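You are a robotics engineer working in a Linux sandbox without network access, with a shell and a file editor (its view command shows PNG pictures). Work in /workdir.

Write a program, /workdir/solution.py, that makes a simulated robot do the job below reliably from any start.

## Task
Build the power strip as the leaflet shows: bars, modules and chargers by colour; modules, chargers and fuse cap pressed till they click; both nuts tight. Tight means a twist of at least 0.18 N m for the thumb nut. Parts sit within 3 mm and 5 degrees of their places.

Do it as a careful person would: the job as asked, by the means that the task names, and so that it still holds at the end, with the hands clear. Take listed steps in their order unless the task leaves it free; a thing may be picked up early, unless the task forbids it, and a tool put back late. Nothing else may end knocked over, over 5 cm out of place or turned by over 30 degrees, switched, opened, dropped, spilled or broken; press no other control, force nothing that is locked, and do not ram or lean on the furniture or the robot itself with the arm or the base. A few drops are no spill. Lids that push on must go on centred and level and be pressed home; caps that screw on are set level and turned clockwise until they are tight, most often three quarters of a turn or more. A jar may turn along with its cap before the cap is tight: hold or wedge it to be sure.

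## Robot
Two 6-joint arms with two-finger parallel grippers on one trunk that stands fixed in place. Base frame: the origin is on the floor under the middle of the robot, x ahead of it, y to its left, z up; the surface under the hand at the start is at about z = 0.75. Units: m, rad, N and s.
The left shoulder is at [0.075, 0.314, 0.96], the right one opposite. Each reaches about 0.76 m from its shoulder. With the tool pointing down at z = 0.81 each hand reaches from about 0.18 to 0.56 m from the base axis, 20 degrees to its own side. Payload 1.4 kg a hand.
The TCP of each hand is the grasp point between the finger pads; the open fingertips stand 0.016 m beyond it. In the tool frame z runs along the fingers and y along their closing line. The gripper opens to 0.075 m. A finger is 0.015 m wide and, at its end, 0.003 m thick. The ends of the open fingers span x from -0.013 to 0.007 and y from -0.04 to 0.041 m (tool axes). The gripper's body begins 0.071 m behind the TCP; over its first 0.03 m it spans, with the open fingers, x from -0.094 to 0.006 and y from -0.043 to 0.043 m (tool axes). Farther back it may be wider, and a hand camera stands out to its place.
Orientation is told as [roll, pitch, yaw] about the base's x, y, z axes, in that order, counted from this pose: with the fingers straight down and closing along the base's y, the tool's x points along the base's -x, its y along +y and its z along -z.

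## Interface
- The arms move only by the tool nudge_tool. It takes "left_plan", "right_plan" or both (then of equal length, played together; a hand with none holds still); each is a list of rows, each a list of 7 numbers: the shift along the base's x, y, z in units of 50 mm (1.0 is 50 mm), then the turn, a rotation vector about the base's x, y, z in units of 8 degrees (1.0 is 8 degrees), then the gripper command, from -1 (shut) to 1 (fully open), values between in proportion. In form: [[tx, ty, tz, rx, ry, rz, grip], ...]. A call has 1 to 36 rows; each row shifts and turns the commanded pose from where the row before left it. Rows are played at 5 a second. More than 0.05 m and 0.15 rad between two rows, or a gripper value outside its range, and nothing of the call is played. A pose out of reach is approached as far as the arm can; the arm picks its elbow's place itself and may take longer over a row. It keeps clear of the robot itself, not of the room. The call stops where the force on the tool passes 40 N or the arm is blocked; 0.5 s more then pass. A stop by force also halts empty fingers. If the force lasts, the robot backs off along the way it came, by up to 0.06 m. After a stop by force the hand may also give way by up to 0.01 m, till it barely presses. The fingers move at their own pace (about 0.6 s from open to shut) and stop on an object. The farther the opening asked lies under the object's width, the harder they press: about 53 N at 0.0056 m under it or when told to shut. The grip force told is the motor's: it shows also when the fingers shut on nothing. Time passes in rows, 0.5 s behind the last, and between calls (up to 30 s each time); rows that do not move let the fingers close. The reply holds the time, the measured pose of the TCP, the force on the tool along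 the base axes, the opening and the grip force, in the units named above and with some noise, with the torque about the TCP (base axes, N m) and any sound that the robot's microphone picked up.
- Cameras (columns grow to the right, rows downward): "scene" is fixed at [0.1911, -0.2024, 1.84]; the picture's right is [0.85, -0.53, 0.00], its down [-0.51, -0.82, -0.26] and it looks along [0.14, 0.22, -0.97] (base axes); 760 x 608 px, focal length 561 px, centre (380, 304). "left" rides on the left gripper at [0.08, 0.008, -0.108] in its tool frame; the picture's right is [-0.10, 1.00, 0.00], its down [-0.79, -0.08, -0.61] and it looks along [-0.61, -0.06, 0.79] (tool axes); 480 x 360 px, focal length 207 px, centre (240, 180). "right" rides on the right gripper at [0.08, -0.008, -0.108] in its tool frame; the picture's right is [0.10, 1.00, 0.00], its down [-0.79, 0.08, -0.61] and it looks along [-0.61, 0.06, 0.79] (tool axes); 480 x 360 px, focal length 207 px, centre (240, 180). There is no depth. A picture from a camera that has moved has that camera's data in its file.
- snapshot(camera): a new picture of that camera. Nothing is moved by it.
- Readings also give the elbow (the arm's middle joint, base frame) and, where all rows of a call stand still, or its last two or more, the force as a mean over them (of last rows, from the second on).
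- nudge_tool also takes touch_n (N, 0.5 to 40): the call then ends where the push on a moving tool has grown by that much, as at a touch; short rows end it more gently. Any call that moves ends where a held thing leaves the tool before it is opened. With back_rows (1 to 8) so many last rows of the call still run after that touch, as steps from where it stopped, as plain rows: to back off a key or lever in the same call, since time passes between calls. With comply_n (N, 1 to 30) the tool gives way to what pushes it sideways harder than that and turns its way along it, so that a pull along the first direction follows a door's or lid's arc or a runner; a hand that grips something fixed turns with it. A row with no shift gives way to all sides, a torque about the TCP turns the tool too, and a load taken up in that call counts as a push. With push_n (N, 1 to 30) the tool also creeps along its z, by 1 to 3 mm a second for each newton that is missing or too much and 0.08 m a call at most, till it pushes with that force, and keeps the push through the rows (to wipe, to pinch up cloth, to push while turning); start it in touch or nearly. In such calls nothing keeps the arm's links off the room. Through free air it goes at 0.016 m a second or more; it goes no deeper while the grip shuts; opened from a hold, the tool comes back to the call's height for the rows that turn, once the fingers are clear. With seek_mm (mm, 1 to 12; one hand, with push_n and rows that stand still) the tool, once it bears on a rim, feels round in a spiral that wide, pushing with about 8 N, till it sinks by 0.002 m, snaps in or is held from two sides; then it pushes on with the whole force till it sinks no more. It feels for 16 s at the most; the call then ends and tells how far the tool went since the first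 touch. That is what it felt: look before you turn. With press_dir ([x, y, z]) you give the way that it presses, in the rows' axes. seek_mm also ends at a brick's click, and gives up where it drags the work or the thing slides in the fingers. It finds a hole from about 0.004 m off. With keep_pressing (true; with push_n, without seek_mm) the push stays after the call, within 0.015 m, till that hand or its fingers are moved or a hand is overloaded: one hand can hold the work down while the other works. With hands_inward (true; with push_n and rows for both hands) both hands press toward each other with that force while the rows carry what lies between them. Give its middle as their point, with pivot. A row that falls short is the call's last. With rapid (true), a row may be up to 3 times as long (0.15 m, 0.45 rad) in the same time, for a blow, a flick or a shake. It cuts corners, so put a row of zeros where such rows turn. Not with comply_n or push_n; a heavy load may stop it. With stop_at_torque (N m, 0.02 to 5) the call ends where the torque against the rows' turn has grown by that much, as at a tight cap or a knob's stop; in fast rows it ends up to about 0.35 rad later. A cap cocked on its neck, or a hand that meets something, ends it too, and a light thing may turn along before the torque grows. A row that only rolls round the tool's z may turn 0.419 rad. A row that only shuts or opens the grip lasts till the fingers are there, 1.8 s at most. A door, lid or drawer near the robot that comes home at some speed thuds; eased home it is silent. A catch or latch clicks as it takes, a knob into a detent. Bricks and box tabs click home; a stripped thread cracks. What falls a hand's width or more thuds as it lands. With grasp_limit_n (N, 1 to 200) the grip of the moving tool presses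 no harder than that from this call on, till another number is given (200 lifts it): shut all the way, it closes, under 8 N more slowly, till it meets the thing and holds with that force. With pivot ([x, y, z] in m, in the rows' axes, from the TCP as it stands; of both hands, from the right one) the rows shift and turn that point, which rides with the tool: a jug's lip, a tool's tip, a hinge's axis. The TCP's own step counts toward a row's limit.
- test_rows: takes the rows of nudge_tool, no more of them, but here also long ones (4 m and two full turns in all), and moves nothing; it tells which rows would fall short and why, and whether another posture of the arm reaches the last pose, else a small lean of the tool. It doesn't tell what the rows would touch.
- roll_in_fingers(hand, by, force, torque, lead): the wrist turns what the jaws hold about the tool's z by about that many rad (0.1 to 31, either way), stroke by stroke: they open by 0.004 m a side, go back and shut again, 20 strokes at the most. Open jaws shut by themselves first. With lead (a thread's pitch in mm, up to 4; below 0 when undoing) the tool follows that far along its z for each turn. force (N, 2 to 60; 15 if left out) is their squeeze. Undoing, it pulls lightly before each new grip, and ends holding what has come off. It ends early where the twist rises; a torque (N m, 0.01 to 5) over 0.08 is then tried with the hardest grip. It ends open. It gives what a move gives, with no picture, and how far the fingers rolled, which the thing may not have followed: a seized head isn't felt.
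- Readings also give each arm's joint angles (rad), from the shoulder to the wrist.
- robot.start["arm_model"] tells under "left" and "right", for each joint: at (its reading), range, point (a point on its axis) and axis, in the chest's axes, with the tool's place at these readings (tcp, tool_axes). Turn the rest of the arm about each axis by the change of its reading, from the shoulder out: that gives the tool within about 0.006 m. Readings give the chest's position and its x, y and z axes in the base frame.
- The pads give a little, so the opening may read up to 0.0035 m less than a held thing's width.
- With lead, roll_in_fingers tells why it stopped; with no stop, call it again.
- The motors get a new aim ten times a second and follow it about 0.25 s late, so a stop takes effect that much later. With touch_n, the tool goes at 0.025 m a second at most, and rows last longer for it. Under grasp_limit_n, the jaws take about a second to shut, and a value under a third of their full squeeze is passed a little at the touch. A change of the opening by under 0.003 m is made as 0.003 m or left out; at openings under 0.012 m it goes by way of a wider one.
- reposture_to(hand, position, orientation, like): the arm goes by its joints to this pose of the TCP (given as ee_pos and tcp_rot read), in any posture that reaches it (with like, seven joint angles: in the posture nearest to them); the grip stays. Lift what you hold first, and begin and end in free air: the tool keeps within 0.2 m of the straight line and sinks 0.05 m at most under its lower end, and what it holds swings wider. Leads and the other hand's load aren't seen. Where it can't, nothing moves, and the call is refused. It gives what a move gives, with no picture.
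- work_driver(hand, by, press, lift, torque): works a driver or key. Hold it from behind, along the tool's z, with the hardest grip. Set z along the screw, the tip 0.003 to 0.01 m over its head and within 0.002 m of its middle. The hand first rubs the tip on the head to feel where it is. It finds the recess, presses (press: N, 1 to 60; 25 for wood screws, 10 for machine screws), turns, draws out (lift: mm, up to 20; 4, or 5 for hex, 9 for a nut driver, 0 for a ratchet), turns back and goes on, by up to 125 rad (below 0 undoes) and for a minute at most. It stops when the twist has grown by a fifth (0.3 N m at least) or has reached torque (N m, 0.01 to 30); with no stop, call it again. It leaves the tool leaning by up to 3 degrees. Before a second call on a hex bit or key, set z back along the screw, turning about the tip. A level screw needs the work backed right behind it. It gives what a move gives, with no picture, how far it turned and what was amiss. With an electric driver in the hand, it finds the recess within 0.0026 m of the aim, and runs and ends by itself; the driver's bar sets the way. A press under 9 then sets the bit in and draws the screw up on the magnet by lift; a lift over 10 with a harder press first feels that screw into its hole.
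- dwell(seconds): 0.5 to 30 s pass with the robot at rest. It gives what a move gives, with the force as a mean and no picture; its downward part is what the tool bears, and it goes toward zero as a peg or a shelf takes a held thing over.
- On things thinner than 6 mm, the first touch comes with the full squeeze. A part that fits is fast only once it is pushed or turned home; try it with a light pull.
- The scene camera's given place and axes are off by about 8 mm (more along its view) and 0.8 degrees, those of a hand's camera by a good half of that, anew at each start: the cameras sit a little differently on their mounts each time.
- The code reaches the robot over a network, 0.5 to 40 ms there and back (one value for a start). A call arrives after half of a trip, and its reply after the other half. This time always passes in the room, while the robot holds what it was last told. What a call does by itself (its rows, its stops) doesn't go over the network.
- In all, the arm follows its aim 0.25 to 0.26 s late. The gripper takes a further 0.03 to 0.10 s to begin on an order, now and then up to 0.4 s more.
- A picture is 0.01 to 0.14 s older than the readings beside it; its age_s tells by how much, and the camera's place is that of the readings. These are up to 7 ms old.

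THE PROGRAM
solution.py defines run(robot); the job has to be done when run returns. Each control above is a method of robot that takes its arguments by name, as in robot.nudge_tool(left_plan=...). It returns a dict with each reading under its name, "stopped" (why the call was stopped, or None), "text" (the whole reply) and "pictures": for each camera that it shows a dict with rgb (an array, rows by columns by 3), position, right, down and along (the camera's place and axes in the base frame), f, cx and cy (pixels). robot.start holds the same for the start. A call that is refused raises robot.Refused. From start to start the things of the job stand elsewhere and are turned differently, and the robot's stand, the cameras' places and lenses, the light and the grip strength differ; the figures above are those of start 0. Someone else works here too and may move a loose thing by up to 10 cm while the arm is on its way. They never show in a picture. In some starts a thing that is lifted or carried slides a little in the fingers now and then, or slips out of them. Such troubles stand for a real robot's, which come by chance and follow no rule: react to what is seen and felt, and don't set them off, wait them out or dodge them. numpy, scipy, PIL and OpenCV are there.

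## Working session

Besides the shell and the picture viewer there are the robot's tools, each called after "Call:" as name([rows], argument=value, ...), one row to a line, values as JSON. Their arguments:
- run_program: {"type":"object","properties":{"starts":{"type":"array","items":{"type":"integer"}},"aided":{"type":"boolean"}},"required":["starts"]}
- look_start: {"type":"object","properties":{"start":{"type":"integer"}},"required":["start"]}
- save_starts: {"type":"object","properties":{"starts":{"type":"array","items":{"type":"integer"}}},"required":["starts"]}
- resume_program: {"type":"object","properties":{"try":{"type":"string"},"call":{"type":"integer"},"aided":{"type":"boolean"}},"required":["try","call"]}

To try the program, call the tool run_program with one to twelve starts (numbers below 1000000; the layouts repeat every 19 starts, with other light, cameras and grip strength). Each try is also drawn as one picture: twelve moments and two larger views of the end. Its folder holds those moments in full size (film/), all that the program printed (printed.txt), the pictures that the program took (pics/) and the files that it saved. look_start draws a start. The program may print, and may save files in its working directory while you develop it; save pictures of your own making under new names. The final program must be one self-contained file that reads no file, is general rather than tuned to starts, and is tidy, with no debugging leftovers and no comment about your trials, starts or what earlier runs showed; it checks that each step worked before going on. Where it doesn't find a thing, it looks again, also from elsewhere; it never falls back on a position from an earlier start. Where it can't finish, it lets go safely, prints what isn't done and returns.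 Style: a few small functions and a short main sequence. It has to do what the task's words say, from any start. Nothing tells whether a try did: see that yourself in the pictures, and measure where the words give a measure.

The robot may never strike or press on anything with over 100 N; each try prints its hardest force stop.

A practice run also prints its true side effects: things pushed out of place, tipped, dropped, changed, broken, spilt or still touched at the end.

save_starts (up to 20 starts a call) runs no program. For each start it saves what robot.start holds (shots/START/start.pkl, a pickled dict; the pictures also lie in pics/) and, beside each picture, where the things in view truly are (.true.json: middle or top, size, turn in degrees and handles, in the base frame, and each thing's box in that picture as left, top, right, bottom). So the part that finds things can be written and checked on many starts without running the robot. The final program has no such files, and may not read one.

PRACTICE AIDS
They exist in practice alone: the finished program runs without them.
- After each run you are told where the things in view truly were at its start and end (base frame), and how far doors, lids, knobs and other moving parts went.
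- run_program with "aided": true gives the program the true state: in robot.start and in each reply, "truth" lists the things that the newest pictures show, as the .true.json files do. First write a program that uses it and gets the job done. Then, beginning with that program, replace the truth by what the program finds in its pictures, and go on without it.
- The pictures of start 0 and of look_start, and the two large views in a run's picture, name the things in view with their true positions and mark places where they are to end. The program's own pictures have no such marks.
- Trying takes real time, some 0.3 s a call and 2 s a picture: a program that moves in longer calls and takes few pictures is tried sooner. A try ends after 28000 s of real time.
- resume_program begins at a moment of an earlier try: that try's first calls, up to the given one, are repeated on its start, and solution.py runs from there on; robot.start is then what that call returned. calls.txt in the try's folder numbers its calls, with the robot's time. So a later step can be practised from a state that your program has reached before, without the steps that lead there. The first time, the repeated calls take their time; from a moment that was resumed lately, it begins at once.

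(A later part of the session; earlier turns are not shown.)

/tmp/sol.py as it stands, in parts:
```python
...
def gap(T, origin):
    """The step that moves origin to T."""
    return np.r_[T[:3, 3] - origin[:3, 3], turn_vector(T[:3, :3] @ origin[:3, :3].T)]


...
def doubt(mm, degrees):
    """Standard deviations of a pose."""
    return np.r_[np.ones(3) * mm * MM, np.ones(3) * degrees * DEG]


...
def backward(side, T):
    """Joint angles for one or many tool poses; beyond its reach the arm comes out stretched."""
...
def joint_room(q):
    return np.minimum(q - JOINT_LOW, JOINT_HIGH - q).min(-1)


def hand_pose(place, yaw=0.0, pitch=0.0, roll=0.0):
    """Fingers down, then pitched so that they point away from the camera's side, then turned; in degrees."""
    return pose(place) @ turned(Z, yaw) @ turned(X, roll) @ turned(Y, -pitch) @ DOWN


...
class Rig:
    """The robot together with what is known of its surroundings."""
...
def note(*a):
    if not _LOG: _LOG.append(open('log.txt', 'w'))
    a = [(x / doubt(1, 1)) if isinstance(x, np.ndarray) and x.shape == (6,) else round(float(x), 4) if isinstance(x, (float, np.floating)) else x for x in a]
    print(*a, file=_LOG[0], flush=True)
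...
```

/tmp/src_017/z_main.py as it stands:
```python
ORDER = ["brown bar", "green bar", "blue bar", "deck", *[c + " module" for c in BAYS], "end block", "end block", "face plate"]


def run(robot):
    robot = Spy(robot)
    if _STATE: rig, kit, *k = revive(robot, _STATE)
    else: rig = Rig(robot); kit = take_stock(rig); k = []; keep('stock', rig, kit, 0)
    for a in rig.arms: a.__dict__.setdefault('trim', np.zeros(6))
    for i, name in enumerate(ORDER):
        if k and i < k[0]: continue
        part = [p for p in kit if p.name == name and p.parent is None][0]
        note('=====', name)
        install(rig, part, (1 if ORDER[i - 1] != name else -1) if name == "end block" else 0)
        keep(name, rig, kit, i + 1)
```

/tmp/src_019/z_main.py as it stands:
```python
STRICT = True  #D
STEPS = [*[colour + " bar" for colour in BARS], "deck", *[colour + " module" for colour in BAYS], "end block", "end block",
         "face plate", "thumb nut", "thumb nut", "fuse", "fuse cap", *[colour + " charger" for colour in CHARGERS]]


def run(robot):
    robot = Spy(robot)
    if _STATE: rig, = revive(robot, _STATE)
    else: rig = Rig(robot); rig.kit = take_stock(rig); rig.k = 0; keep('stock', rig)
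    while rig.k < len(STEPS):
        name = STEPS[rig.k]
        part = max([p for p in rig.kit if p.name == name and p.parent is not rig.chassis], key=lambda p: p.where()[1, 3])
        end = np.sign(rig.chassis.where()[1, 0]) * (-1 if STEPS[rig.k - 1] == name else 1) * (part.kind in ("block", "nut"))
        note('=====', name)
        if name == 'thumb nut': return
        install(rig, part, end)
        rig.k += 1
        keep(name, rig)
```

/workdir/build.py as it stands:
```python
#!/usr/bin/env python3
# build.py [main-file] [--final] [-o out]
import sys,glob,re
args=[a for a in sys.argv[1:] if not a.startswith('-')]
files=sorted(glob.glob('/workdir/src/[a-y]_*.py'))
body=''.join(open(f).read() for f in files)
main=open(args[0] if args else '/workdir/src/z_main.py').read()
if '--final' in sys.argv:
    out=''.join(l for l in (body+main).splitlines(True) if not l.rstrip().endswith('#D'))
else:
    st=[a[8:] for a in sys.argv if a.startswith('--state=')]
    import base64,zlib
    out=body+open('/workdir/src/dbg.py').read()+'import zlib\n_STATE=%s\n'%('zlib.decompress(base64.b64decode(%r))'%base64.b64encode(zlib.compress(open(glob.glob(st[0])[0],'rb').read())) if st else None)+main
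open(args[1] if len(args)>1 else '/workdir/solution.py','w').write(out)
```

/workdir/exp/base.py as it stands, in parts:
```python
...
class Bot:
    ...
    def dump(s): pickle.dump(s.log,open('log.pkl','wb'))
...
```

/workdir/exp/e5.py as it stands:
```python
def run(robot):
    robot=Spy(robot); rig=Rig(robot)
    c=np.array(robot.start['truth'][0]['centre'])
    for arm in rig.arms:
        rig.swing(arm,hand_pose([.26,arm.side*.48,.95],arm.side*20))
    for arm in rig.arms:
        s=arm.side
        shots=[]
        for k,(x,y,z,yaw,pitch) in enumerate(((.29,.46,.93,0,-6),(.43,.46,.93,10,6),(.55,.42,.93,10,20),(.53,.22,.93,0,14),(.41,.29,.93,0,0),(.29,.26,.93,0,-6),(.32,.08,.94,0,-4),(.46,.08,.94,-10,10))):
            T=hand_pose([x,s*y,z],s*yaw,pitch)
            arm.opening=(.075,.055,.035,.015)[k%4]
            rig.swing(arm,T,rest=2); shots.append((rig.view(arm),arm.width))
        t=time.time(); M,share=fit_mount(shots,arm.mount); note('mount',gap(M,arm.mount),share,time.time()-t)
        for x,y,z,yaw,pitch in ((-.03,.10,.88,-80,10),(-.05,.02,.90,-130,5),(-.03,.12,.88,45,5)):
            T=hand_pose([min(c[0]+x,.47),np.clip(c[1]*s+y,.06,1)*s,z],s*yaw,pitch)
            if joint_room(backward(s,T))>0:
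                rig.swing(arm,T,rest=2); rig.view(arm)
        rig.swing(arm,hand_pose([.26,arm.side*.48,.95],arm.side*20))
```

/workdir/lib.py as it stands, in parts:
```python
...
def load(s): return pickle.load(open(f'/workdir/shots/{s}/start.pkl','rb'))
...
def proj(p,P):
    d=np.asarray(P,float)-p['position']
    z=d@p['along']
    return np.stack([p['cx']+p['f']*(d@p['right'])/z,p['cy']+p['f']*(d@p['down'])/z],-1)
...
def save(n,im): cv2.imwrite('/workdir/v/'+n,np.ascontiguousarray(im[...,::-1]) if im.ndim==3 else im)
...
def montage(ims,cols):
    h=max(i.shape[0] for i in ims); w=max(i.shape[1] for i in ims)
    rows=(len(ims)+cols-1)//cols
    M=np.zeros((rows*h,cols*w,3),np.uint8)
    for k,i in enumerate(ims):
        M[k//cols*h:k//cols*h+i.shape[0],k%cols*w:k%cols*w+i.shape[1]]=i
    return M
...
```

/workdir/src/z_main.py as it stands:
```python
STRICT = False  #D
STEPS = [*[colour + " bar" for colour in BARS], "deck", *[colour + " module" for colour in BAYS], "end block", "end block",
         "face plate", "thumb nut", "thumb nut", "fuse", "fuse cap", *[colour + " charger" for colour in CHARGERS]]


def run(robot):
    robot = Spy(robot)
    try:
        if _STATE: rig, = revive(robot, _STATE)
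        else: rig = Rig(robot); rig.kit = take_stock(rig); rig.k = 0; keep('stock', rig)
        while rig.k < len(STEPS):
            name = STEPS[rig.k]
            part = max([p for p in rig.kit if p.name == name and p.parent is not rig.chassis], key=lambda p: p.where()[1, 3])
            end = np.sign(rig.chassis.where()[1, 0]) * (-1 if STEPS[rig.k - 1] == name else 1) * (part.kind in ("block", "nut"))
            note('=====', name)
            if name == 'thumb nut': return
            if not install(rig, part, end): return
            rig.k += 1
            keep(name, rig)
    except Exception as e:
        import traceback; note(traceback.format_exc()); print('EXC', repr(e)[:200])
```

```bash
cd /workdir && ./lg 020_start45 | sed -n '/= grey module/,$p' | grep -v '^#.*at' | awk 'NR<30' | cut -c1-220; ./lg 020_start45 | sed -n '/= white module/,$p' | head -24 | cut -c1-220
```

```text
===== grey module
way grey module 3.2269 [(0, 14, 2)] 2 3
route left 23 0.0 0.0309
 miss [-1.1 -0.2 1. -0.1 0.2 -0.1]
 miss [ 0.3 0.7 -0.2 -0.1 -0.1 0.1]
 TRUE grey module est [286.6 341.9 765.4] 90.5 true {[0.287, 0.339, 0.765], 'yaw': -89.0, 'tilt': 0}
 TRUE grey module est [287.5 340.9 792.7] 90.9 true {[0.288, 0.339, 0.79], 'yaw': -89.0, 'tilt': 1}
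in hand [ 1.8 0.1 3.1 0. -0.5 -0.1] 0.039
route left 32 0.042 0.0221
KEEP 262 over grey module
 off 27.2 [ 0.3 -0.2 13.3 0. 0.1 0.1] [0. 0.] False [ 0. -0.1 0.6]
 off 13.5 [ 0.2 -0.2 7.7 -0.1 0.1 0.1] [0. 0.] False [-0.4 0.2 -0.6]
 off 7.7 [ 0.6 0.2 3.4 -0.1 -0.1 -0. ] [0. 0.] False [ 0.3 -0.5 2.9]
 off 3.7 [ 0.6 0.3 3.5 0. -0.2 0. ] [0. 0.] False [0.3 0.1 2.7]
 off 3.7 [ 0.2 0.6 4. 0.1 -0.1 -0.1] [-0. 0.] True [ 2.4 -2.9 3.4]
 off 3.9 [-1.4 -0.8 6.3 -0.1 0.2 -0. ] [ 0. -0.] True [ 1.2 -0.7 4.4]
 off 6.3 [ 0.4 -0.4 3.8 -0.1 -0.2 0. ] [0.2 0.2] True [0.3 0.2 3.7]
 off 3.9 [ 0.8 -0.1 3.9 -0. -0.2 -0. ] [0.2 0.2] False [0.8 0.2 4.4]
 off 3.9 [ 1.2 0.6 3.8 0.2 -0.5 0. ] [-0.4 -0.1] True [ 1.1 -0.5 3. ]
 off 4.1 [ 0.9 0.1 4. 0.2 -0.4 -0.1] [ 0.4 -0.3] True [-0.2 0.3 3.1]
 off 4.1 [ 0.1 -0.1 4. 0. -0.2 0.1] [-0.2 0.6] True [ 0. -0.1 3.7]
 off 4.0 [-2.3 -2.2 6.6 -0.3 0.1 -0. ] [-0.3 -0.6] True [ 0. -1.5 6.8]
 off 6.6 [ 1.1 0.7 4. 0.1 -0.1 -0.1] [0.7 0.3] True [0.1 0.7 3. ]
 off 4.1 [ 0.9 0.1 3.7 0. -0.2 -0.1] [0.7 0.3] False [ 0.3 -0.7 3.8]
 off 4.1 [-1.6 -0.3 6.5 -0.2 0.2 0.1] [-0.7 0.3] True [-2.4 1.6 2.7]
 off 6.5 [-0.1 0.9 4.6 -0.1 -0.1 -0.4] [ 0.4 -0.8] True [0.6 0.5 2.3]
 off 4.3 [ 1.1 -0.4 4.5 -0.1 -0.1 -0. ] [ 0.4 -0.8] False [ 1.8 -1.6 1.6]
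 off 4.3 [ 1.1 0.2 3.9 0.1 -0.3 -0.1] [ 0.4 -0.8] False [-1.4 -0.1 3.6]
 off 4.2 [ 0.6 0.5 3.9 0.1 -0.3 0.3] [0.3 0.9] True [-1.9 1.9 5.2]
===== white module
way white module 3.4604 [(0, 47, 1)] 2 2
route left 25 0.0 0.0299
#493 689.4 l 27 at [189.1 453.3 823.4] lag [-5. -1.3 0.3] F [ 1.4 0.2 -0.1] w 65.1
#495 690.8 l 3 at [189. 454.6 822. ] lag [0. 0. 0.] F [ 0.2 -0.3 0.8] w 54.1 left hand out of reach, approached as far as the arm can: row 1 (row 1: the arm would meet the robot's body; short by 0.011 m and 0.0 rad)
 miss [ 3.8 -0.3 21. -0.2 0.2 -0.5]
#496 691.5 l 3 at [188.4 454.2 820.8] lag [0. 0. 0.] F [0.1 1.4 0.3] w 54.1 left hand out of reach, approached as far as the arm can: row 1 (row 1: the arm would meet the robot's body; short by 0.023 m and 0.0 rad)
 miss [ 3.2 -0.7 19.8 -0.2 0.2 -0.5]
#497 692.3 l 3 at [188.3 454.2 820.9] lag [0. 0. 0.] F [-0.4 -0.2 0.7] w 54.1 left hand out of reach, approached as far as the arm can: row 1 (row 1: the arm would meet the robot's body; short by 0.022 m and 0.0 rad)
 miss [ 3.1 -0.7 19.9 -0.2 0.2 -0.5]
#498 693.0 l 3 at [188.3 454.2 820.9] lag [0. 0. 0.] F [ 0.9 0.2 -0.1] w 54.1 left hand out of reach, approached as far as the arm can: row 1 (row 1: the arm would meet the robot's body; short by 0.022 m and 0.0 rad)
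 miss [ 3.1 -0.7 19.9 -0.2 0.2 -0.5]
#500 693.9 l 3 at [188.3 454.4 820.6] lag [0. 0. 0.] F [ 0. 1. -1.1] w 54.1 left hand out of reach, approached as far as the arm can: row 1 (row 1: the arm would meet the robot's body; short by 0.023 m and 0.0 rad)
 miss [ 3.2 -0.5 19.6 -0.2 0.5 -0.4]
#501 694.6 l 3 at [188.3 454.4 820.7] lag [0. 0. 0.] F [-0.3 0.1 0.1] w 54.1 left hand out of reach, approached as far as the arm can: row 1 (row 1: the arm would meet the robot's body; short by 0.023 m and 0.0 rad)
 miss [ 3.2 -0.5 19.6 -0.2 0.5 -0.4]
#502 695.4 l 3 at [188.3 454.4 820.7] lag [0. 0. 0.] F [-0.5 -0.3 0.4] w 54.1 left hand out of reach, approached as far as the arm can: row 1 (row 1: the arm would meet the robot's body; short by 0.023 m and 0.0 rad)
 miss [ 3.2 -0.5 19.6 -0.2 0.5 -0.4]
#503 696.1 l 3 at [188.3 454.4 820.7] lag [0. 0. 0.] F [ 0.1 0.1 -0.2] w 54.1 left hand out of reach, approached as far as the arm can: row 1 (row 1: the arm would meet the robot's body; short by 0.022 m and 0.0 rad)
 miss [ 3.2 -0.5 19.6 -0.2 0.5 -0.4]
#504 696.9 l 5 at [188.3 454.4 820.7] lag [0. 0. 0.] F [ 0. -0.2 0.3] w 54.1 left hand out of reach, approached as far as the arm can: row 1 (row 1: the arm would meet the robot's body; short by 0.022 m and 0.0 rad)
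 miss [ 3.3 -0.4 40.9 -0.2 0.5 -0.4]
#505 697.6 l 5 at [188.3 454.4 820.6] lag [0. 0. 0.] F [-0.2 1.3 1.5] w 54.1 left hand out of reach, approached as far as the arm can: row 1 (row 1: the arm would meet the robot's body; short by 0.027 m and 0.0 rad)
 miss [ 3.3 -0.4 40.8 -0.2 0.5 -0.4]
```

```bash
cd /workdir && ./lg 020_start41 | grep -n -E "stopped|TROUBLE" | cut -c1-400; ./lg 020_start41 '^shot' | grep -B12 TROUBLE | cut -c1-200; for r in 40 41 45; do echo $r; ./lg 020_start$r | grep -E "PRESSED|PLACED|snap|in hand" | sed -E 's/^#[0-9]+ .* F /F /' | tr '\n' ' ' | sed 's/in hand/\nin hand/g' | cut -c1-260; echo; done
```

```text
183:#201 308.6 r 2 {'grasp_limit_n': 200} at [ 569.2 -182.1 768.3] lag [0. 0. 0.] F [-0.5 -0.1 5. ] w 55.5 stops so far: 1, the hardest at 40 N stopped in row 1 (right hand): the force on the tool passed its limit at 40 N (the readings are from after the stop); the commanded pose is now the measured one
221:TROUBLE black module it is not where it was
PLACED deck True [ 1. -0.4 1.4 -0.2 -0.3 -0.1]
 TRUE deck est [437.2 23.1 782. ] -87.1 true {[0.437, 0.021, 0.782], 'yaw': -87.0, 'tilt': 0}
 TRUE chassis est [437.6 24.2 783.6] -87.0 true {[0.438, 0.021, 0.784], 'yaw': -87.0, 'tilt': 0}
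KEEP 231 deck
===== black module
way black module 3.0324 [(0, 189, 2)] 2 2
route right 23 0.0 0.0387
#232 345.1 r 24 at [ 262.9 -477.6 952.3] lag [-3.4 -1.1 3.4] F [ 1. -0.8 0.2] w 70.4 stops so far: 1, the hardest at 40 N
route left 7 0.0 0.0388
#233 347.5 l 9 at [370.9 398.9 824.6] lag [2.2 1. 1.6] F [ 0.6 0.5 -0.1] w 65.4 stops so far: 1, the hardest at 40 N
#234 shot 106 left
see left black module 240 0.0 False [0. 0. 0. 0. 0. 0.]
TROUBLE black module it is not where it was
40

in hand [ 0.1 -0.2 -1. -0.1 0.2 0.1] 0.0022 PRESSED False [-0.7 -0.2 3.2 1.7 -2.8 -0. ] PLACED brown bar True [-0.3 -0.2 3.1 1.7 -2.7 0.1] 
in hand [ 0.9 0.1 -2.2 0.1 0.6 0.1] 0.0022 PRESSED False [ 0.5 -0.3 0.7 0.1 -0.2 -0. ] PLACED green bar True [ 0.5 0.3 0.6 0.1 -0.3 0. ] 
in hand [ 0.3 0. -1.2 0.1 0.4 0.1] 0.0022 PRESSED False [ 1.6 -0.3 2. -0.3 0.1 0. ] PLACED blue bar True [ 1.8 0.2 1.8 -0.3 0.1 0.1] 
in hand [ 1. 0. 0.7 -0.5 0.2 0.3] 0.0552 PRESSED False [ 1.3 -1.1 1.1 0.2 0.1 -0.2] PLACED deck True [ 1.3 -0.4 2.1 -0. -0.2 -0.1] 
in hand [ 1.8 -0.1 -0. 0.1 -0.2 0. ] 0.0392 F [ 1.2 0.6 17.6] w 39.2 heard: snap PRESSED True [-0.4 -1.2 0.8 -0.5 0.1 0.2] PLACED black module True [ 0.2 -1.3 1. -1. 0. -0.3] 
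in hand [ 0.4 0.1 -0.1 -0.1 0.3 0.1] 0.0392 F [-0.5 -0.2 16.9] w 39.2 heard: snap PRESSED True [ 0.2 0. 0.9 -0. 0.2 -0.1] PLACED grey module True [0.1 0.1 0.8 0.3 0.3 0.1] 
in hand [-0.9 -0. 0.8 -0.1 -0.2 -0.4] 0.0394 F [ 0.5 -2.2 20.1] w 39.4 heard: snap PRESSED True [ 0.7 0.2 0.5 0.2 -0.4 0. ] PLACED white module True [ 0.2 0.2 1. 0.4 -0.1 -0.3] 
in hand [ 0.9 -0.1 10.1 -0. -0.3 0.3] 0.0392 F [ 2.3 -2.2 14.3] w 39.2 heard: snap PRESSED True [ 1.5 -1.2 -0. 0.4 -1.1 -0.2] PLACED red module True [ 0.7 -0.2 0.1 0.5 -0.4 0.4] 
in hand [ 0.7 -0.1 -0.3 0. 0.2 0.1] 0.0394 F [ 1.9 -1.8 17.8] w 39.4 heard: snap PRESSED True [ 1. 0.2 -0.4 -0. -0.5 -0.3] PLACED blue module True [ 0.2 0.4 0.7 0.2 0.1 -0.6] 
in hand [-0.5 0.1 -1.8 -0.2 0. -0.1] 0.0392 F [ 0.5 -0.2 18.9] w 39.2 heard: snap PRESSED True [-0.1 -0.9 1.1 -0.1 -1.1 0.1] PLACED green module True [ 0.3 -0.4 0.4 -0.7 0. -0.5] 
in hand [ 0.5 0.1 -1. -0.5 0.7 0.6] 0.0554 PRESSED False [ 0.4 0.4 1.7 0.2 -0.3 0.1] PLACED end block True [-0.5 0.6 0.5 -0.1 0.1 0.4] 
in hand [ 0.1 -0. -1.4 0.2 0.4 -0.4] 0.0554 PRESSED False [ 1.4 -0.5 1.1 -0.8 0.2 -0.2] PLACED end block True [ 2.1 0.1 1.4 -0.6 0.4 -0.2] 
in hand [ 0.6 0. -0.2 -0.1 -0. 0.3] 0.0576 PRESSED False [-0.5 -0.2 0.7 -0.1 -0. 0. ] PLACED face plate True [-0.8 0.1 0. -0. 0.6 -0. ] 

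41

in hand [ 0.9 -0.2 -1. -0.1 0.1 0.1] 0.0025 PRESSED False [ 2. -1.4 1.5 -0.8 -0.1 -0.1] PLACED brown bar True [ 1.6 -0.4 1.3 -0.9 -0.1 0.1] 
in hand [ 2.7 -0.4 -3.6 0.3 -0.1 -0.3] 0.017 
in hand [ 0.3 0.2 -0.7 -0.1 0.2 0.2] 0.0022 PRESSED False [-1.7 -0.9 0.5 -0.3 0.4 -0. ] PLACED green bar True [-0.9 0. -0.1 -0.2 0.6 -0.1] 
in hand [ 0.8 -0.1 -0.1 0. 0.5 0.1] 0.0022 PRESSED False [ 0.1 0.1 0.8 -0.4 -0.2 -0. ] PLACED blue bar True [-0.1 0.3 0.3 -0.5 -0.3 -0. ] 
in hand [-0.4 0. -3. 0.1 -0.2 -0.1] 0.0555 PRESSED False [ 1.1 -0.9 0.9 -0.4 -0.1 -0.2] PLACED deck True [ 1. -0.4 1.4 -0.2 -0.3 -0.1] 
in hand [-0.7 -0.1 -1.8 -0. -0.2 -0.1] 0.0394 F [ 1.4 -1.6 18.2] w 39.4 heard: snap stops so far: 1, the hardest at 40 N PRESSED True [-0.7 -0.1 -0.7 -0. 0.3 -0.1] PLACED black module True [ 0. -0.2 -0.5 -0.4 0.2 -0.3] 
in hand [ 0. 0.2 -0.3 -0.7 0.2 0.4] 0.0391 F [ 2. -2.1 18.5] w 39.1 heard: snap stops so far: 1, the hardest at 40 N PRESSED True [-0.1 -0.1 -0.4 -0.2 0.4 0.1] PLACED grey module True [-0.2 -0.3 0.3 -0. 0.7 0.2] 
in hand [-1.5 -0.1 -0.9 -0.1 -1.2 0.2] 0.0394 F [-0.9 1.3 16.9] w 39.4 heard: snap stops so far: 1, the hardest at 40 N PRESSED True [ 1. -1.8 -0.1 -0.2 -0.2 0.1] PLACED white module True [-0.6 -0.4 1.3 -0.3 -0.1 0.6] 
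in hand [-0.2 -0.3 -1.5 0.2 0.1 0. ] 0.0394 F [ 3.2 -3.9 19.1] w 39.4 heard: snap stops so far: 1, the hardest at 40 N PRESSED True [ 1.5 -1.9 -1.2 -0.3 -0.6 -0. ] PLACED red module True [ 0.7 -0.9 -0.7 -0.5 -0.3 -0. ] 
in hand [-0.4 -0.3 -1.3 0.1 0.7 -0.1] 0.0394 F [ 1.3 -1.4 12. ] w 39.4 heard: snap stops so far: 1, the hardest at 40 N PRESSED True [ 0.9 -0.1 -1. 0.2 -0. 0.4] PLACED blue module True [ 0.3 -0.1 0.4 -0. 0.2 -0.1] 
in hand [-0.2 -0.1 -0.3 -0.3 0.2 -0.2] 0.0391 F [ 0.7 -1.9 17.5] w 39.1 heard: snap stops so far: 1, the hardest at 40 N PRESSED True [ 1.9 -1.4 -1.1 0.2 -0.8 0. ] PLACED green module True [ 1.3 -0.3 -0.6 0.1 -0.1 -0.6] 
in hand [ 1.6 0.1 0.2 -0.4 1.7 1. ] 0.0555 
in hand [-0.2 -0.2 -1.1 0.4 -0.1 -0.1] 0.0555 PRESSED False [-0.5 -1.6 0.9 -0.7 -0.2 0.2] PLACED end block True [-1.1 -0.7 1.6 -0.3 0.3 0.3] 
in hand [ 0.6 0. 0.5 -0.1 0. -0.2] 0.0552 PRESSED False [-0.1 -0.7 -0. -0.4 0. 0. ] PLACED end block True [ 0.5 -0.3 0.7 -0.3 0.3 0.7] 
in hand [ 0. -0.1 -1.3 -0.2 -0.2 0.1] 0.0577 PRESSED False [-0.5 -0.8 0.9 -0.1 -0.1 -0.1] PLACED face plate True [ 0.6 -0.1 0.8 -0.5 -0.5 -0.1] 

45

in hand [ 0.8 -0.1 -0.9 -0.1 0.2 -0. ] 0.0022 PRESSED False [-1. 0. 0.8 0.5 0. 0. ] PLACED brown bar True [-0.9 -0.7 0.6 0.5 0.1 -0. ] 
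in hand [-0.8 -0. -1.5 0. -0.3 0. ] 0.0169 
in hand [ 0.5 0.3 -1. -0.6 0.4 0. ] 0.0022 PRESSED False [ 0.7 -0.4 0.3 -0.2 -0.4 0.1] PLACED green bar True [-0. -0.6 -0. -0.2 -0.4 0.1] 
in hand [ 0.3 -0. -0.7 0.1 0.3 -0. ] 0.0021 PRESSED False [-1.1 0.1 0.3 0.1 -0. 0.1] PLACED blue bar True [-1.2 -0.4 0.4 0.1 0.5 0. ] 
in hand [-0.4 0. -1.9 -0.2 -0.2 -0.1] 0.0554 PRESSED False [-0.2 0.3 0.3 0.1 0.2 -0. ] PLACED deck True [ 0.1 -0.2 1.2 0.3 0.3 0. ] 
in hand [-0.4 -0. -1.6 -0. 0. -0.1] 0.0391 F [ 1.4 -1.5 20.3] w 39.1 heard: snap PRESSED True [ 1. -1.1 -1. -0.4 -0.3 -0. ] PLACED black module True [ 0.7 0.1 -0.4 0.3 -0.1 -0.3] 
in hand [ 1.8 0.1 3.1 0. -0.5 -0.1] 0.039 
in hand [-0.2 0.1 0.3 -0.3 -0.2 -0.3] 0.0391 
in hand [ 0.6 0.1 -0.9 -0.5 0.2 -0.1] 0.0391 F [-1.1 0.5 19.7] w 39.1 heard: snap PRESSED True [-1.3 -0.1 1.3 -0.5 -0.1 0. ] PLACED grey module True [ 0.7 -0.1 2.1 -0.9 -0.9 0.3] 
```

```bash
cd /workdir && ./lg 020_start40 | sed -n '/over brown/,/= green bar/p' | cut -c1-200;  ./lg 020_start41 | sed -n '/= deck/,/over deck/p' | cut -c1-160; ./lg 020_start40 | sed -n '/= red module/,/over red/p' | tail -9| cut -c1-160; ./lg 020_start45 | sed -n '/= grey module/,/over grey/p' | tail -9| cut -c1-160
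```

```text
KEEP 60 over brown bar
#63 143.1 l 3 at [367. -26.8 805. ] lag [ 0.8 -1.3 -1.4] F [-1.1 -0.6 -0.6] w 2.2
 off 45.6 [-2.5 -1.3 30.2 0.2 0.4 0.1] [0. 0.] False [-1.1 -0.6 -0.6]
#66 144.9 l 3 at [368.7 -29.6 798.2] lag [-0.5 -0.6 -0.9] F [ 1.5 -2.8 -0.8] w 2.2
 off 29.9 [ 0.5 0.2 23.4 -0.1 -0.1 -0.2] [0. 0.] False [ 1.5 -2.8 -0.8]
#69 146.6 l 3 at [369.3 -30.5 795.7] lag [ 0.6 1.9 -0.1] F [-0.4 -0.4 -0.9] w 2.2
 off 22.8 [ 1.9 0.8 20.7 0.2 -0.2 0.2] [0. 0.] False [-0.4 -0.4 -0.9]
#72 148.2 l 3 at [369.3 -30.7 795.4] lag [-1.2 3.1 -5. ] F [0.7 0.4 0.1] w 2.2
 off 20.8 [ 2.4 0.8 20.4 0.4 -0.4 -0.1] [0. 0.] False [0.7 0.4 0.1]
#75 149.9 l 3 at [369.2 -30.8 794.1] lag [-1.6 4. -6.8] F [-0.5 0.7 1.3] w 2.2
 off 20.8 [ 2.6 0.7 19.2 0.1 -0.9 -0. ] [0. 0.] False [-0.5 0.7 1.3]
#78 151.6 l 3 at [370.1 -31.3 794.3] lag [-2.2 4.4 -4.1] F [-0.9 1.6 0. ] w 2.2
 off 19.5 [ 3.3 1.6 19.5 0.2 -0.9 -0.1] [0. 0.] False [-0.9 1.6 0. ]
#81 153.3 l 3 at [370.3 -31.1 793. ] lag [-4.4 6.5 -6.8] F [ 2. -1.4 4. ] w 2.2
 off 19.6 [ 3.3 1.9 18.4 0.5 -1.2 0. ] [0. 0.] False [ 2. -1.4 4. ]
#84 155.0 l 3 at [370.1 -30.6 792.3] lag [-4.1 5.9 -3.4] F [ 0.4 -0.9 0.8] w 2.2
 off 18.3 [ 2.9 1.7 17.7 0.5 -1.2 -0.1] [0. 0.] False [ 0.4 -0.9 0.8]
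#87 156.7 l 3 at [370. -30.5 790.9] lag [-5.2 8.2 -6.6] F [-1.1 0.4 1.3] w 2.2
 off 17.5 [ 2.9 1.7 16.4 0.7 -1.6 0.1] [0. 0.] False [-1.1 0.4 1.3]
#90 158.3 l 3 at [369.6 -29.7 791.2] lag [-4.6 7.5 -4. ] F [-0.7 0.2 1.4] w 2.2
 off 16.6 [ 2.1 1.3 16.6 0.7 -1.6 0. ] [0. 0.] False [-0.7 0.2 1.4]
#93 160.1 l 3 at [369.6 -30. 789.8] lag [-5.7 9.8 -6.3] F [1.4 0. 5.7] w 2.2
 off 16.6 [ 2.6 1.4 15.2 1.1 -2.1 0. ] [0. 0.] False [1.4 0. 5.7]
#96 161.8 l 3 at [368.8 -28.8 790.3] lag [-5. 9.1 -4.5] F [0.7 1.6 0.8] w 2.2
 off 15.8 [ 2. 0.7 16.4 1. -2.3 -0.1] [0. 0.] False [0.7 1.6 0.8]
#99 163.5 l 3 at [369.3 -29. 790. ] lag [-6.4 11.1 -7.4] F [-0.1 1.1 2. ] w 2.2
 off 16.2 [ 2.6 1.1 16.1 1. -2.5 -0. ] [0. 0.] False [-0.1 1.1 2. ]
#102 166.0 l 7 at [365.2 -24.9 787.2] lag [-3.2 8.4 -2. ] F [ 0.8 -1.7 0.5] w 2.2
 off 16.3 [-1.7 -2.8 13.3 0.4 -1.7 -0.1] [-0. 0.] True [ 0.8 -1.7 0.5]
#105 167.7 l 3 at [364.7 -25.5 785.7] lag [ 0.8 8.2 -2.7] F [-0.7 -0.9 0.3] w 2.2
 off 13.1 [-1.1 -3.4 12. 0.4 -1.4 -0.1] [-0. 0.] False [-0.7 -0.9 0.3]
#108 169.4 l 3 at [364.2 -25.7 785.4] lag [ 2.9 7.9 -3.6] F [-1.4 -1. 0.3] w 2.2
 off 12.0 [-1. -3.9 11.7 0.4 -1.3 -0.2] [-0. 0.] False [-1.4 -1. 0.3]
#111 171.1 l 3 at [364.8 -26.3 784.9] lag [ 2.9 8.8 -7. ] F [-1.5 -1. 1. ] w 2.2
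 off 11.7 [-0.2 -3.4 11.2 0.4 -1.4 -0.3] [-0. 0.] False [-1.5 -1. 1. ]
#114 173.7 l 7 at [369.5 -26.5 785. ] lag [-1. 9.4 -4.8] F [ 0.6 -2.8 1.1] w 2.2
 off 11.4 [ 0.4 1.3 11.3 0.4 -1.7 0.2] [ 0. -0.] True [ 0.6 -2.8 1.1]
#117 175.4 l 3 at [369.3 -26. 781.7] lag [-1.8 7.6 -4.2] F [-0.4 -0.4 1.9] w 2.2
 off 11.3 [-0.1 1.2 8. 0.4 -1.7 0.4] [ 0. -0.] False [-0.4 -0.4 1.9]
#120 177.0 l 3 at [369.5 -25.9 781.7] lag [-1.2 6.9 -3.7] F [0.2 0.3 0.7] w 2.2
 off 8.0 [-0.3 1.4 8. 0.4 -1.5 0.3] [ 0. -0.] False [0.2 0.3 0.7]
#123 178.8 l 3 at [369.3 -26. 781.5] lag [-2.1 7.3 -7.3] F [-2. 1.8 1.2] w 2.2
 off 7.9 [-0.2 1.2 7.8 0.4 -1.6 0.3] [ 0. -0.] False [-2. 1.8 1.2]
#126 181.2 l 7 at [368.9 -25.5 782.5] lag [-2.7 7. -5.7] F [0.6 0.8 1.6] w 2.2
 off 8.0 [-0.7 0.8 8.7 0.3 -1.3 0.1] [0.2 0.2] True [0.6 0.8 1.6]
#129 182.9 l 3 at [368.9 -25.6 782.3] lag [-2.6 5.8 -7.3] F [0.5 0.7 1.9] w 2.2
 off 8.6 [-0.6 0.8 8.5 0.4 -1.3 0.2] [0.2 0.2] False [0.5 0.7 1.9]
#132 185.4 l 7 at [368.2 -25.4 780.8] lag [-2.6 6.7 -3.5] F [ 1. -1. -0.9] w 2.2
 off 8.5 [-1. 0. 7. 0.3 -1.1 -0. ] [-0.4 -0.1] True [ 1. -1. -0.9]
#135 187.1 l 3 at [367.5 -25.5 777.6] lag [-0.9 5. -1. ] F [0. 0.4 0. ] w 2.2
 off 6.5 [-0.9 -0.7 3.8 0.1 -0.8 0.1] [-0.4 -0.1] False [0. 0.4 0. ]
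#138 188.6 l 2 at [367.6 -25.5 775.4] lag [-2.1 5.4 -3.1] F [-1.3 -0.8 0.7] w 2.2
 off [-0.9 -0.5 1.5 0.3 -0.9 -0. ]
#139 189.7 l 3 at [367.5 -25.5 775. ] lag [ -6.1 8.2 -12. ] F [ 1.4 -3.8 4.3] w 2.2
#140 190.8 l 3 at [367.7 -25.3 777. ] lag [-2.4 6.2 -2.3] F [ 1. -2.9 0.1] w 2.2
PRESSED False [-0.7 -0.2 3.2 1.7 -2.8 -0. ]
#141 191.9 l 2 {'grasp_limit_n': 200} at [365. -21.1 774.9] lag [-0.7 1.1 -0.1] F [ 0.5 -1. -0.1] w 17.2
#142 193.4 l 5 at [362. -15.5 822.4] lag [ 0.7 -1.7 4.2] F [-0.5 0.4 -0.7] w 17.2
PLACED brown bar True [-0.3 -0.2 3.1 1.7 -2.7 0.1]
 TRUE brown bar est [367.9 -28.2 768.2] 92.9 true {[0.368, -0.028, 0.767], 'yaw': -87.0, 'tilt': 0}
 TRUE chassis est [387.1 -27.5 783.6] -87.2 true {[0.388, -0.029, 0.784], 'yaw': -87.0, 'tilt': 0}
KEEP 143 brown bar
===== green bar
===== deck
way deck 4.6187 [(1, 138, 1)] 1 2
route left 24 0.0 0.0319
#189 294.6 l 25 at [261.3 480.9 952.6] lag [ 1. -1. 0.4] F [1.4 0.3 0.1] w 12.1
route right 20 0.0 0.0403
#190 299.6 r 22 at [ 565.9 -181.6 814.1] lag [ 0.4 -0.7 -2.3] F [-1. -0.2 -0.2] w 75.0
#192 301.0 r 3 at [ 568.6 -182.6 792.7] lag [-1.4 -2.6 -4.2] F [0.9 0.5 0.4] w 70.1
 miss [ 1.6 0. 0.4 0.1 -0.3 0.3]
#193 301.9 r 2 at [ 564.6 -183.4 792. ] lag [ 0.5 -0.1 1. ] F [-0.5 -0.6 -0.6] w 70.1
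 miss [-2.5 -0.8 -0.3 -0.1 0.7 -0. ]
#194 302.9 r 2 at [ 566.5 -183. 790.5] lag [2.6 0.3 4.2] F [ 1.5 -0.2 0. ] w 70.1
 miss [-0.6 -0.3 -1.8 0. 0. -0. ]
#196 304.0 r 2 at [ 567.6 -182.4 793.3] lag [1.8 0.5 4.3] F [-0.1 -0.7 -0.4] w 70.1
 miss [ 0.3 -0. 1. 0.1 -0.2 0. ]
#197 305.2 r 3 at [ 567.6 -183.2 771.9] lag [-0.4 -0.3 -5. ] F [ 1.2 -0.9 0.5] w 70.1
 miss [ 0.3 -0.8 2.1 -0. -0.4 -0.1]
#198 306.1 r 2 at [ 566.7 -182.7 769.3] lag [ 0.8 1.2 -1. ] F [-1.4 -0.5 -0.1] w 70.1
 miss [-0.6 -0.3 -0.5 0. 0.2 -0.1]
#199 307.3 r 3 at [ 565.9 -183.2 766.6] lag [ -5.4 -1.7 -14.5] F [-0.7 -0.2 3.1] w 69.8
 TRUE deck est [ 567.1 -180.5 764.5] -87.0 true {[0.567, -0.182, 0.766], 'yaw': -87.0, 'tilt': 0}
#201 308.6 r 2 {'grasp_limit_n': 200} at [ 569.2 -182.1 768.3] lag [0. 0. 0.] F [-0.5 -0.1 5. ] w 55.5 stops so far: 1, the hardest at 40 N stopped in row 1 (ri
#202 310.6 r 7 at [ 567.8 -182.5 795.9] lag [ 2.4 -0.5 6.9] F [ 3.9 0.3 -1.2] w 55.5 stops so far: 1, the hardest at 40 N
 TRUE deck est [ 567.7 -180.9 793.1] -87.0 true {[0.567, -0.183, 0.794], 'yaw': -87.0, 'tilt': 0}
in hand [-0.4 0. -3. 0.1 -0.2 -0.1] 0.0555
route right 12 0.0048 0.0194
#204 314.3 r 14 at [436.3 20.2 843.1] lag [1.3 1.3 9.3] F [ 0.6 0.7 -1.1] w 55.5 stops so far: 1, the hardest at 40 N
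route left 15 0.0 0.0853
#205 318.3 l 17 at [438.8 244.8 889.4] lag [ 1.2 -2.5 0.5] F [-2.1 0.6 -0.6] w 12.1 stops so far: 1, the hardest at 40 N
KEEP 205 over deck
 miss [ 0.1 0.4 0.2 -0.1 -0. -0.2]
 TRUE red module est [399.5 229.2 762.8] -87.1 true {[0.399, 0.227, 0.764], 'yaw': -87.0, 'tilt': 0}
#367 451.5 l 2 {'grasp_limit_n': 200} at [400.2 230.6 778.4] lag [-1.2 -1.2 -3.9] F [ 0.1 -0.1 1.4] w 39.4
#368 453.4 l 7 at [400.4 230.2 808.1] lag [ 2.6 -0.4 2.4] F [-0.1 -0.5 -1.5] w 39.2
 TRUE red module est [399.6 229. 781.9] -87.6 true {[0.4, 0.227, 0.783], 'yaw': -87.0, 'tilt': 0}
in hand [ 0.9 -0.1 10.1 -0. -0.3 0.3] 0.0392
route left 28 0.0445 0.018
#370 460.8 l 31 at [390.2 -48.2 846.9] lag [ 0.4 -2.8 0.7] F [ 1.5 -1.5 -0.3] w 39.2
KEEP 370 over red module
 miss [ 0.3 0.7 -0.2 -0.1 -0.1 0.1]
 TRUE grey module est [286.6 341.9 765.4] 90.5 true {[0.287, 0.339, 0.765], 'yaw': -89.0, 'tilt': 0}
#259 393.5 l 2 {'grasp_limit_n': 200} at [286.9 342.9 779.6] lag [-0.3 -1.2 -1.2] F [-0.1 0.4 0.9] w 39.0
#260 395.5 l 7 at [287.6 342.9 810.3] lag [2.9 0.8 2.5] F [-0.5 0.2 -0.3] w 39.0
 TRUE grey module est [287.5 340.9 792.7] 90.9 true {[0.288, 0.339, 0.79], 'yaw': -89.0, 'tilt': 1}
in hand [ 1.8 0.1 3.1 0. -0.5 -0.1] 0.039
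route left 32 0.042 0.0221
#262 403.4 l 35 at [335.7 -14.8 842.3] lag [-0.2 -0.4 -2.2] F [ 0.4 -0.1 0.4] w 39.0
KEEP 262 over grey module
```

View /workdir/runs/020_start45/film.png

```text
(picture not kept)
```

```bash
cd /workdir && python3 - <<'E'
from lib import *
ims=[]
for s in (7,0):
    p=load(s)['pictures']['scene']; im=p['rgb'].copy(); print(p['position'])
    im=np.clip(im.astype(float)**.6*9.2,0,255).astype(np.uint8)
    for z in (.92,.88):
        P=[(.12,-.42,z),(.12,.42,z),(-.1,.42,z),(-.1,-.42,z)]
        cv2.polylines(im,[np.int32(proj(p,P))],True,(255,0,0),1)
    ims.append(im)
save('a.png',montage(ims,2))
E
```

```text
[-0.4327 -1.4281  1.5433]
[ 0.1911 -0.2024  1.84  ]
```

View /workdir/v/a.png

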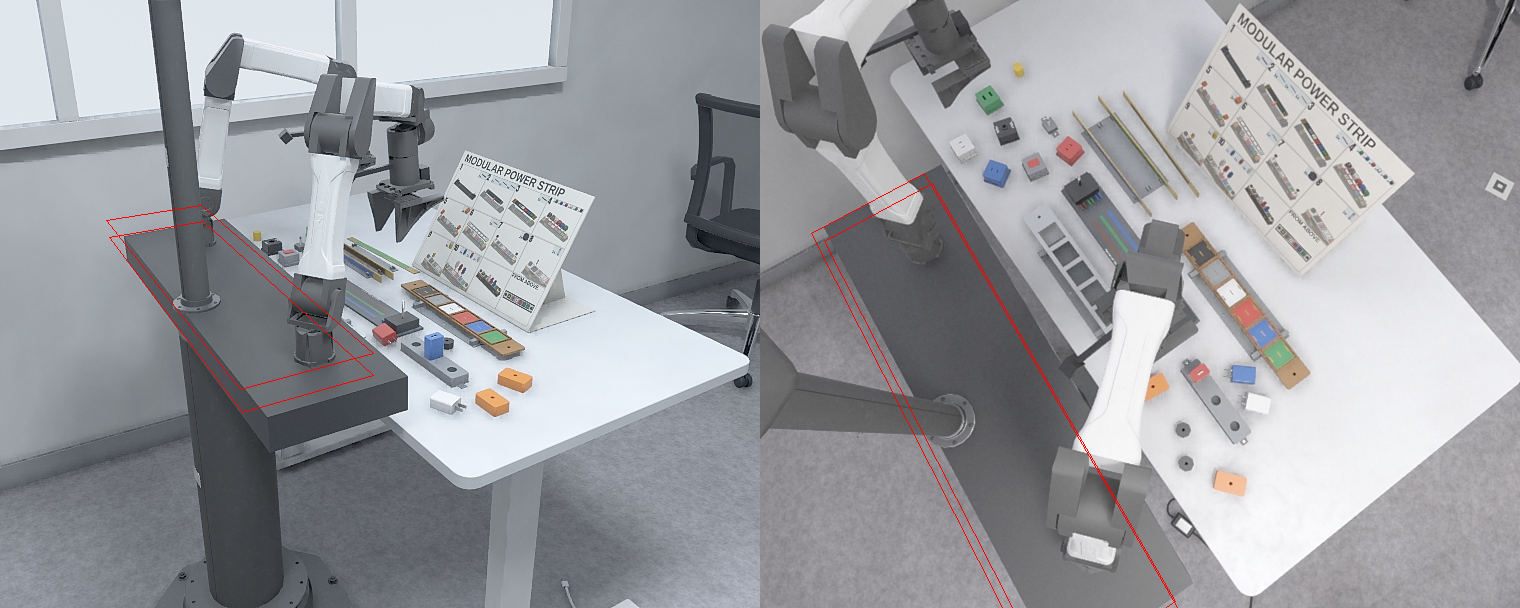

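```bash
cd /workdir && python3 - <<'E'
from lib import *
def hit(p,u,v,z):
    d=np.array(p['along'])+np.array(p['right'])*(u-p['cx'])/p['f']+np.array(p['down'])*(v-p['cy'])/p['f']; o=np.array(p['position']); return (o+d*(z-o[2])/d[2]).round(3)
p=load(7)['pictures']['scene']; q=load(0)['pictures']['scene']
for z in (.82,.86,.88,.9):
    print(z,hit(p,408,378,z),hit(p,408,411,z),hit(p,269,417,z),hit(p,314,358,z),hit(p,224,217,z),'|',hit(q,1193-760,582,z),hit(q,945-760,165,z),hit(q,1060-760,355,z))
E
```

```text
0.82 [ 0.218 -0.364  0.82 ] [ 0.164 -0.454  0.82 ] [-0.038 -0.362  0.82 ] [ 0.107 -0.221  0.82 ] [0.228 0.593 0.82 ] | [ 0.156 -0.424  0.82 ] [0.156 0.483 0.82 ] [0.159 0.024 0.82 ]
0.86 [ 0.182 -0.423  0.86 ] [ 0.131 -0.508  0.86 ] [-0.059 -0.421  0.86 ] [ 0.077 -0.287  0.86 ] [0.192 0.481 0.86 ] | [ 0.158 -0.416  0.86 ] [0.157 0.456 0.86 ] [0.16  0.015 0.86 ]
0.88 [ 0.164 -0.452  0.88 ] [ 0.114 -0.535  0.88 ] [-0.07 -0.45  0.88] [ 0.063 -0.321  0.88 ] [0.173 0.425 0.88 ] | [ 0.158 -0.411  0.88 ] [0.158 0.442 0.88 ] [0.161 0.011 0.88 ]
0.9 [ 0.146 -0.482  0.9  ] [ 0.098 -0.562  0.9  ] [-0.081 -0.48   0.9  ] [ 0.048 -0.354  0.9  ] [0.155 0.369 0.9  ] | [ 0.159 -0.407  0.9  ] [0.158 0.429 0.9  ] [0.162 0.006 0.9  ]
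```

```bash
cd /workdir && cat > exp/e11.py <<'E'
STRICT=True
def run(robot):
    import re
    rig = Rig(robot); arm = rig.arms[0]; out = []
    for y, z in ((.06, .775), (.4, .775), (.06, .83), (.06, .9), (.46, .775), (.5, .775), (.54, .775)):
        for yaw, pitch, roll in ((0,0,0),(45,0,0),(90,0,0),(-45,0,0),(-90,0,0),(-135,0,0),(135,0,0),(-90,0,9),(-90,0,-9),(-90,20,0),(0,-20,0),(0,20,0)):
            A, B = hand_pose([.4, y, z], yaw, pitch, roll), hand_pose([.12, y, z], yaw, pitch, roll)
            if joint_room(backward(1, hand_pose([.25, y, z], yaw, pitch, roll))) < 0: continue
            P = [arm.aim, hand_pose([.4, .3, .95]), hand_pose([.36, y, .95], yaw / 2), hand_pose([.36, y, z], yaw, pitch, roll), B]
            r = robot.test_rows(left_plan=[[*map(float, gap(b, a) / doubt(50, 8)), 1] for a, b in zip(P, P[1:])])
            out.append((y, z, yaw, pitch, roll, r['text'])); note(*out[-1])
    pickle.dump(out, open('out.pkl', 'wb'))
E
python3 build.py exp/e11.py
```

```text
(no output)
```

Call:
run_program(starts=[7], aided=true)

```text
start 7: the program ran to its end; ended at 0 s after 61 calls; force stops 0; side effects: none; picture: runs/021_start7/film.png
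truly, at the start (base frame, m): strip chassis middle [0.329, 0.059, 0.784], turned 95.0 degrees; brown bus bar middle [0.446, 0.262, 0.761], turned -87.0 degrees; green bus bar middle [0.508, 0.271, 0.751], turned -84.0 degrees; blue bus bar middle [0.413, 0.26, 0.761], turned -87.0 degrees; module deck middle [0.468, -0.128, 0.766], turned -90.0 degrees; face plate middle [0.205, 0.063, 0.764], turned -84.0 degrees; end block middle [0.411, -0.397, 0.76], turned 22.0 degrees; end block middle [0.33, -0.439, 0.76], turned -177.0 degrees; cartridge fuse middle [0.348, 0.407, 0.769], turned -87.0 degrees; fuse module middle [0.279, 0.428, 0.766], turned -88.0 degrees; lamp module middle [0.287, 0.339, 0.765], turned -89.0 degrees; red socket module middle [0.35, 0.302, 0.764], turned 4.0 degrees; usb module middle [0.416, 0.461, 0.764], turned -100.0 degrees; thumb nut middle [0.381, -0.219, 0.758], turned -110.0 degrees; fuse cap middle [0.277, 0.525, 0.762], turned 22.0 degrees; white test charger middle [0.263, -0.407, 0.761], turned -64.0 degrees
truly, at the end (base frame, m): strip chassis middle [0.329, 0.059, 0.784], turned 95.0 degrees; brown bus bar middle [0.446, 0.262, 0.761], turned -87.0 degrees; green bus bar middle [0.508, 0.271, 0.751], turned -84.0 degrees; blue bus bar middle [0.413, 0.26, 0.761], turned -87.0 degrees; module deck middle [0.468, -0.128, 0.766], turned -90.0 degrees; face plate middle [0.205, 0.063, 0.764], turned -84.0 degrees; end block middle [0.411, -0.397, 0.76], turned 22.0 degrees; end block middle [0.33, -0.439, 0.76], turned -177.0 degrees; cartridge fuse middle [0.348, 0.407, 0.769], turned -87.0 degrees; fuse module middle [0.279, 0.428, 0.766], turned -88.0 degrees; lamp module middle [0.287, 0.339, 0.765], turned -89.0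 degrees; red socket module middle [0.35, 0.302, 0.764], turned 4.0 degrees; usb module middle [0.416, 0.461, 0.764], turned -100.0 degrees; thumb nut middle [0.381, -0.219, 0.758], turned -110.0 degrees; fuse cap middle [0.277, 0.525, 0.762], turned 22.0 degrees; white test charger middle [0.263, -0.407, 0.761], turned -64.0 degrees
```

```bash
cd /workdir && head -2 runs/021_start7/log.txt | cut -c1-600; wc -l runs/021_start7/log.txt
```

```text
0.06 0.775 0 0 0 left hand would fall short: row 4 (row 4: the arm would meet the robot's body; short by 0.048 m and 0.0 rad; no clear posture reaches the last pose from here)
0.06 0.775 45 0 0 left hand would fall short: row 4 (row 4: the arm would meet the robot's body; short by 0.09 m and 0.0 rad; no clear posture reaches the last pose from here)
61 runs/021_start7/log.txt
```

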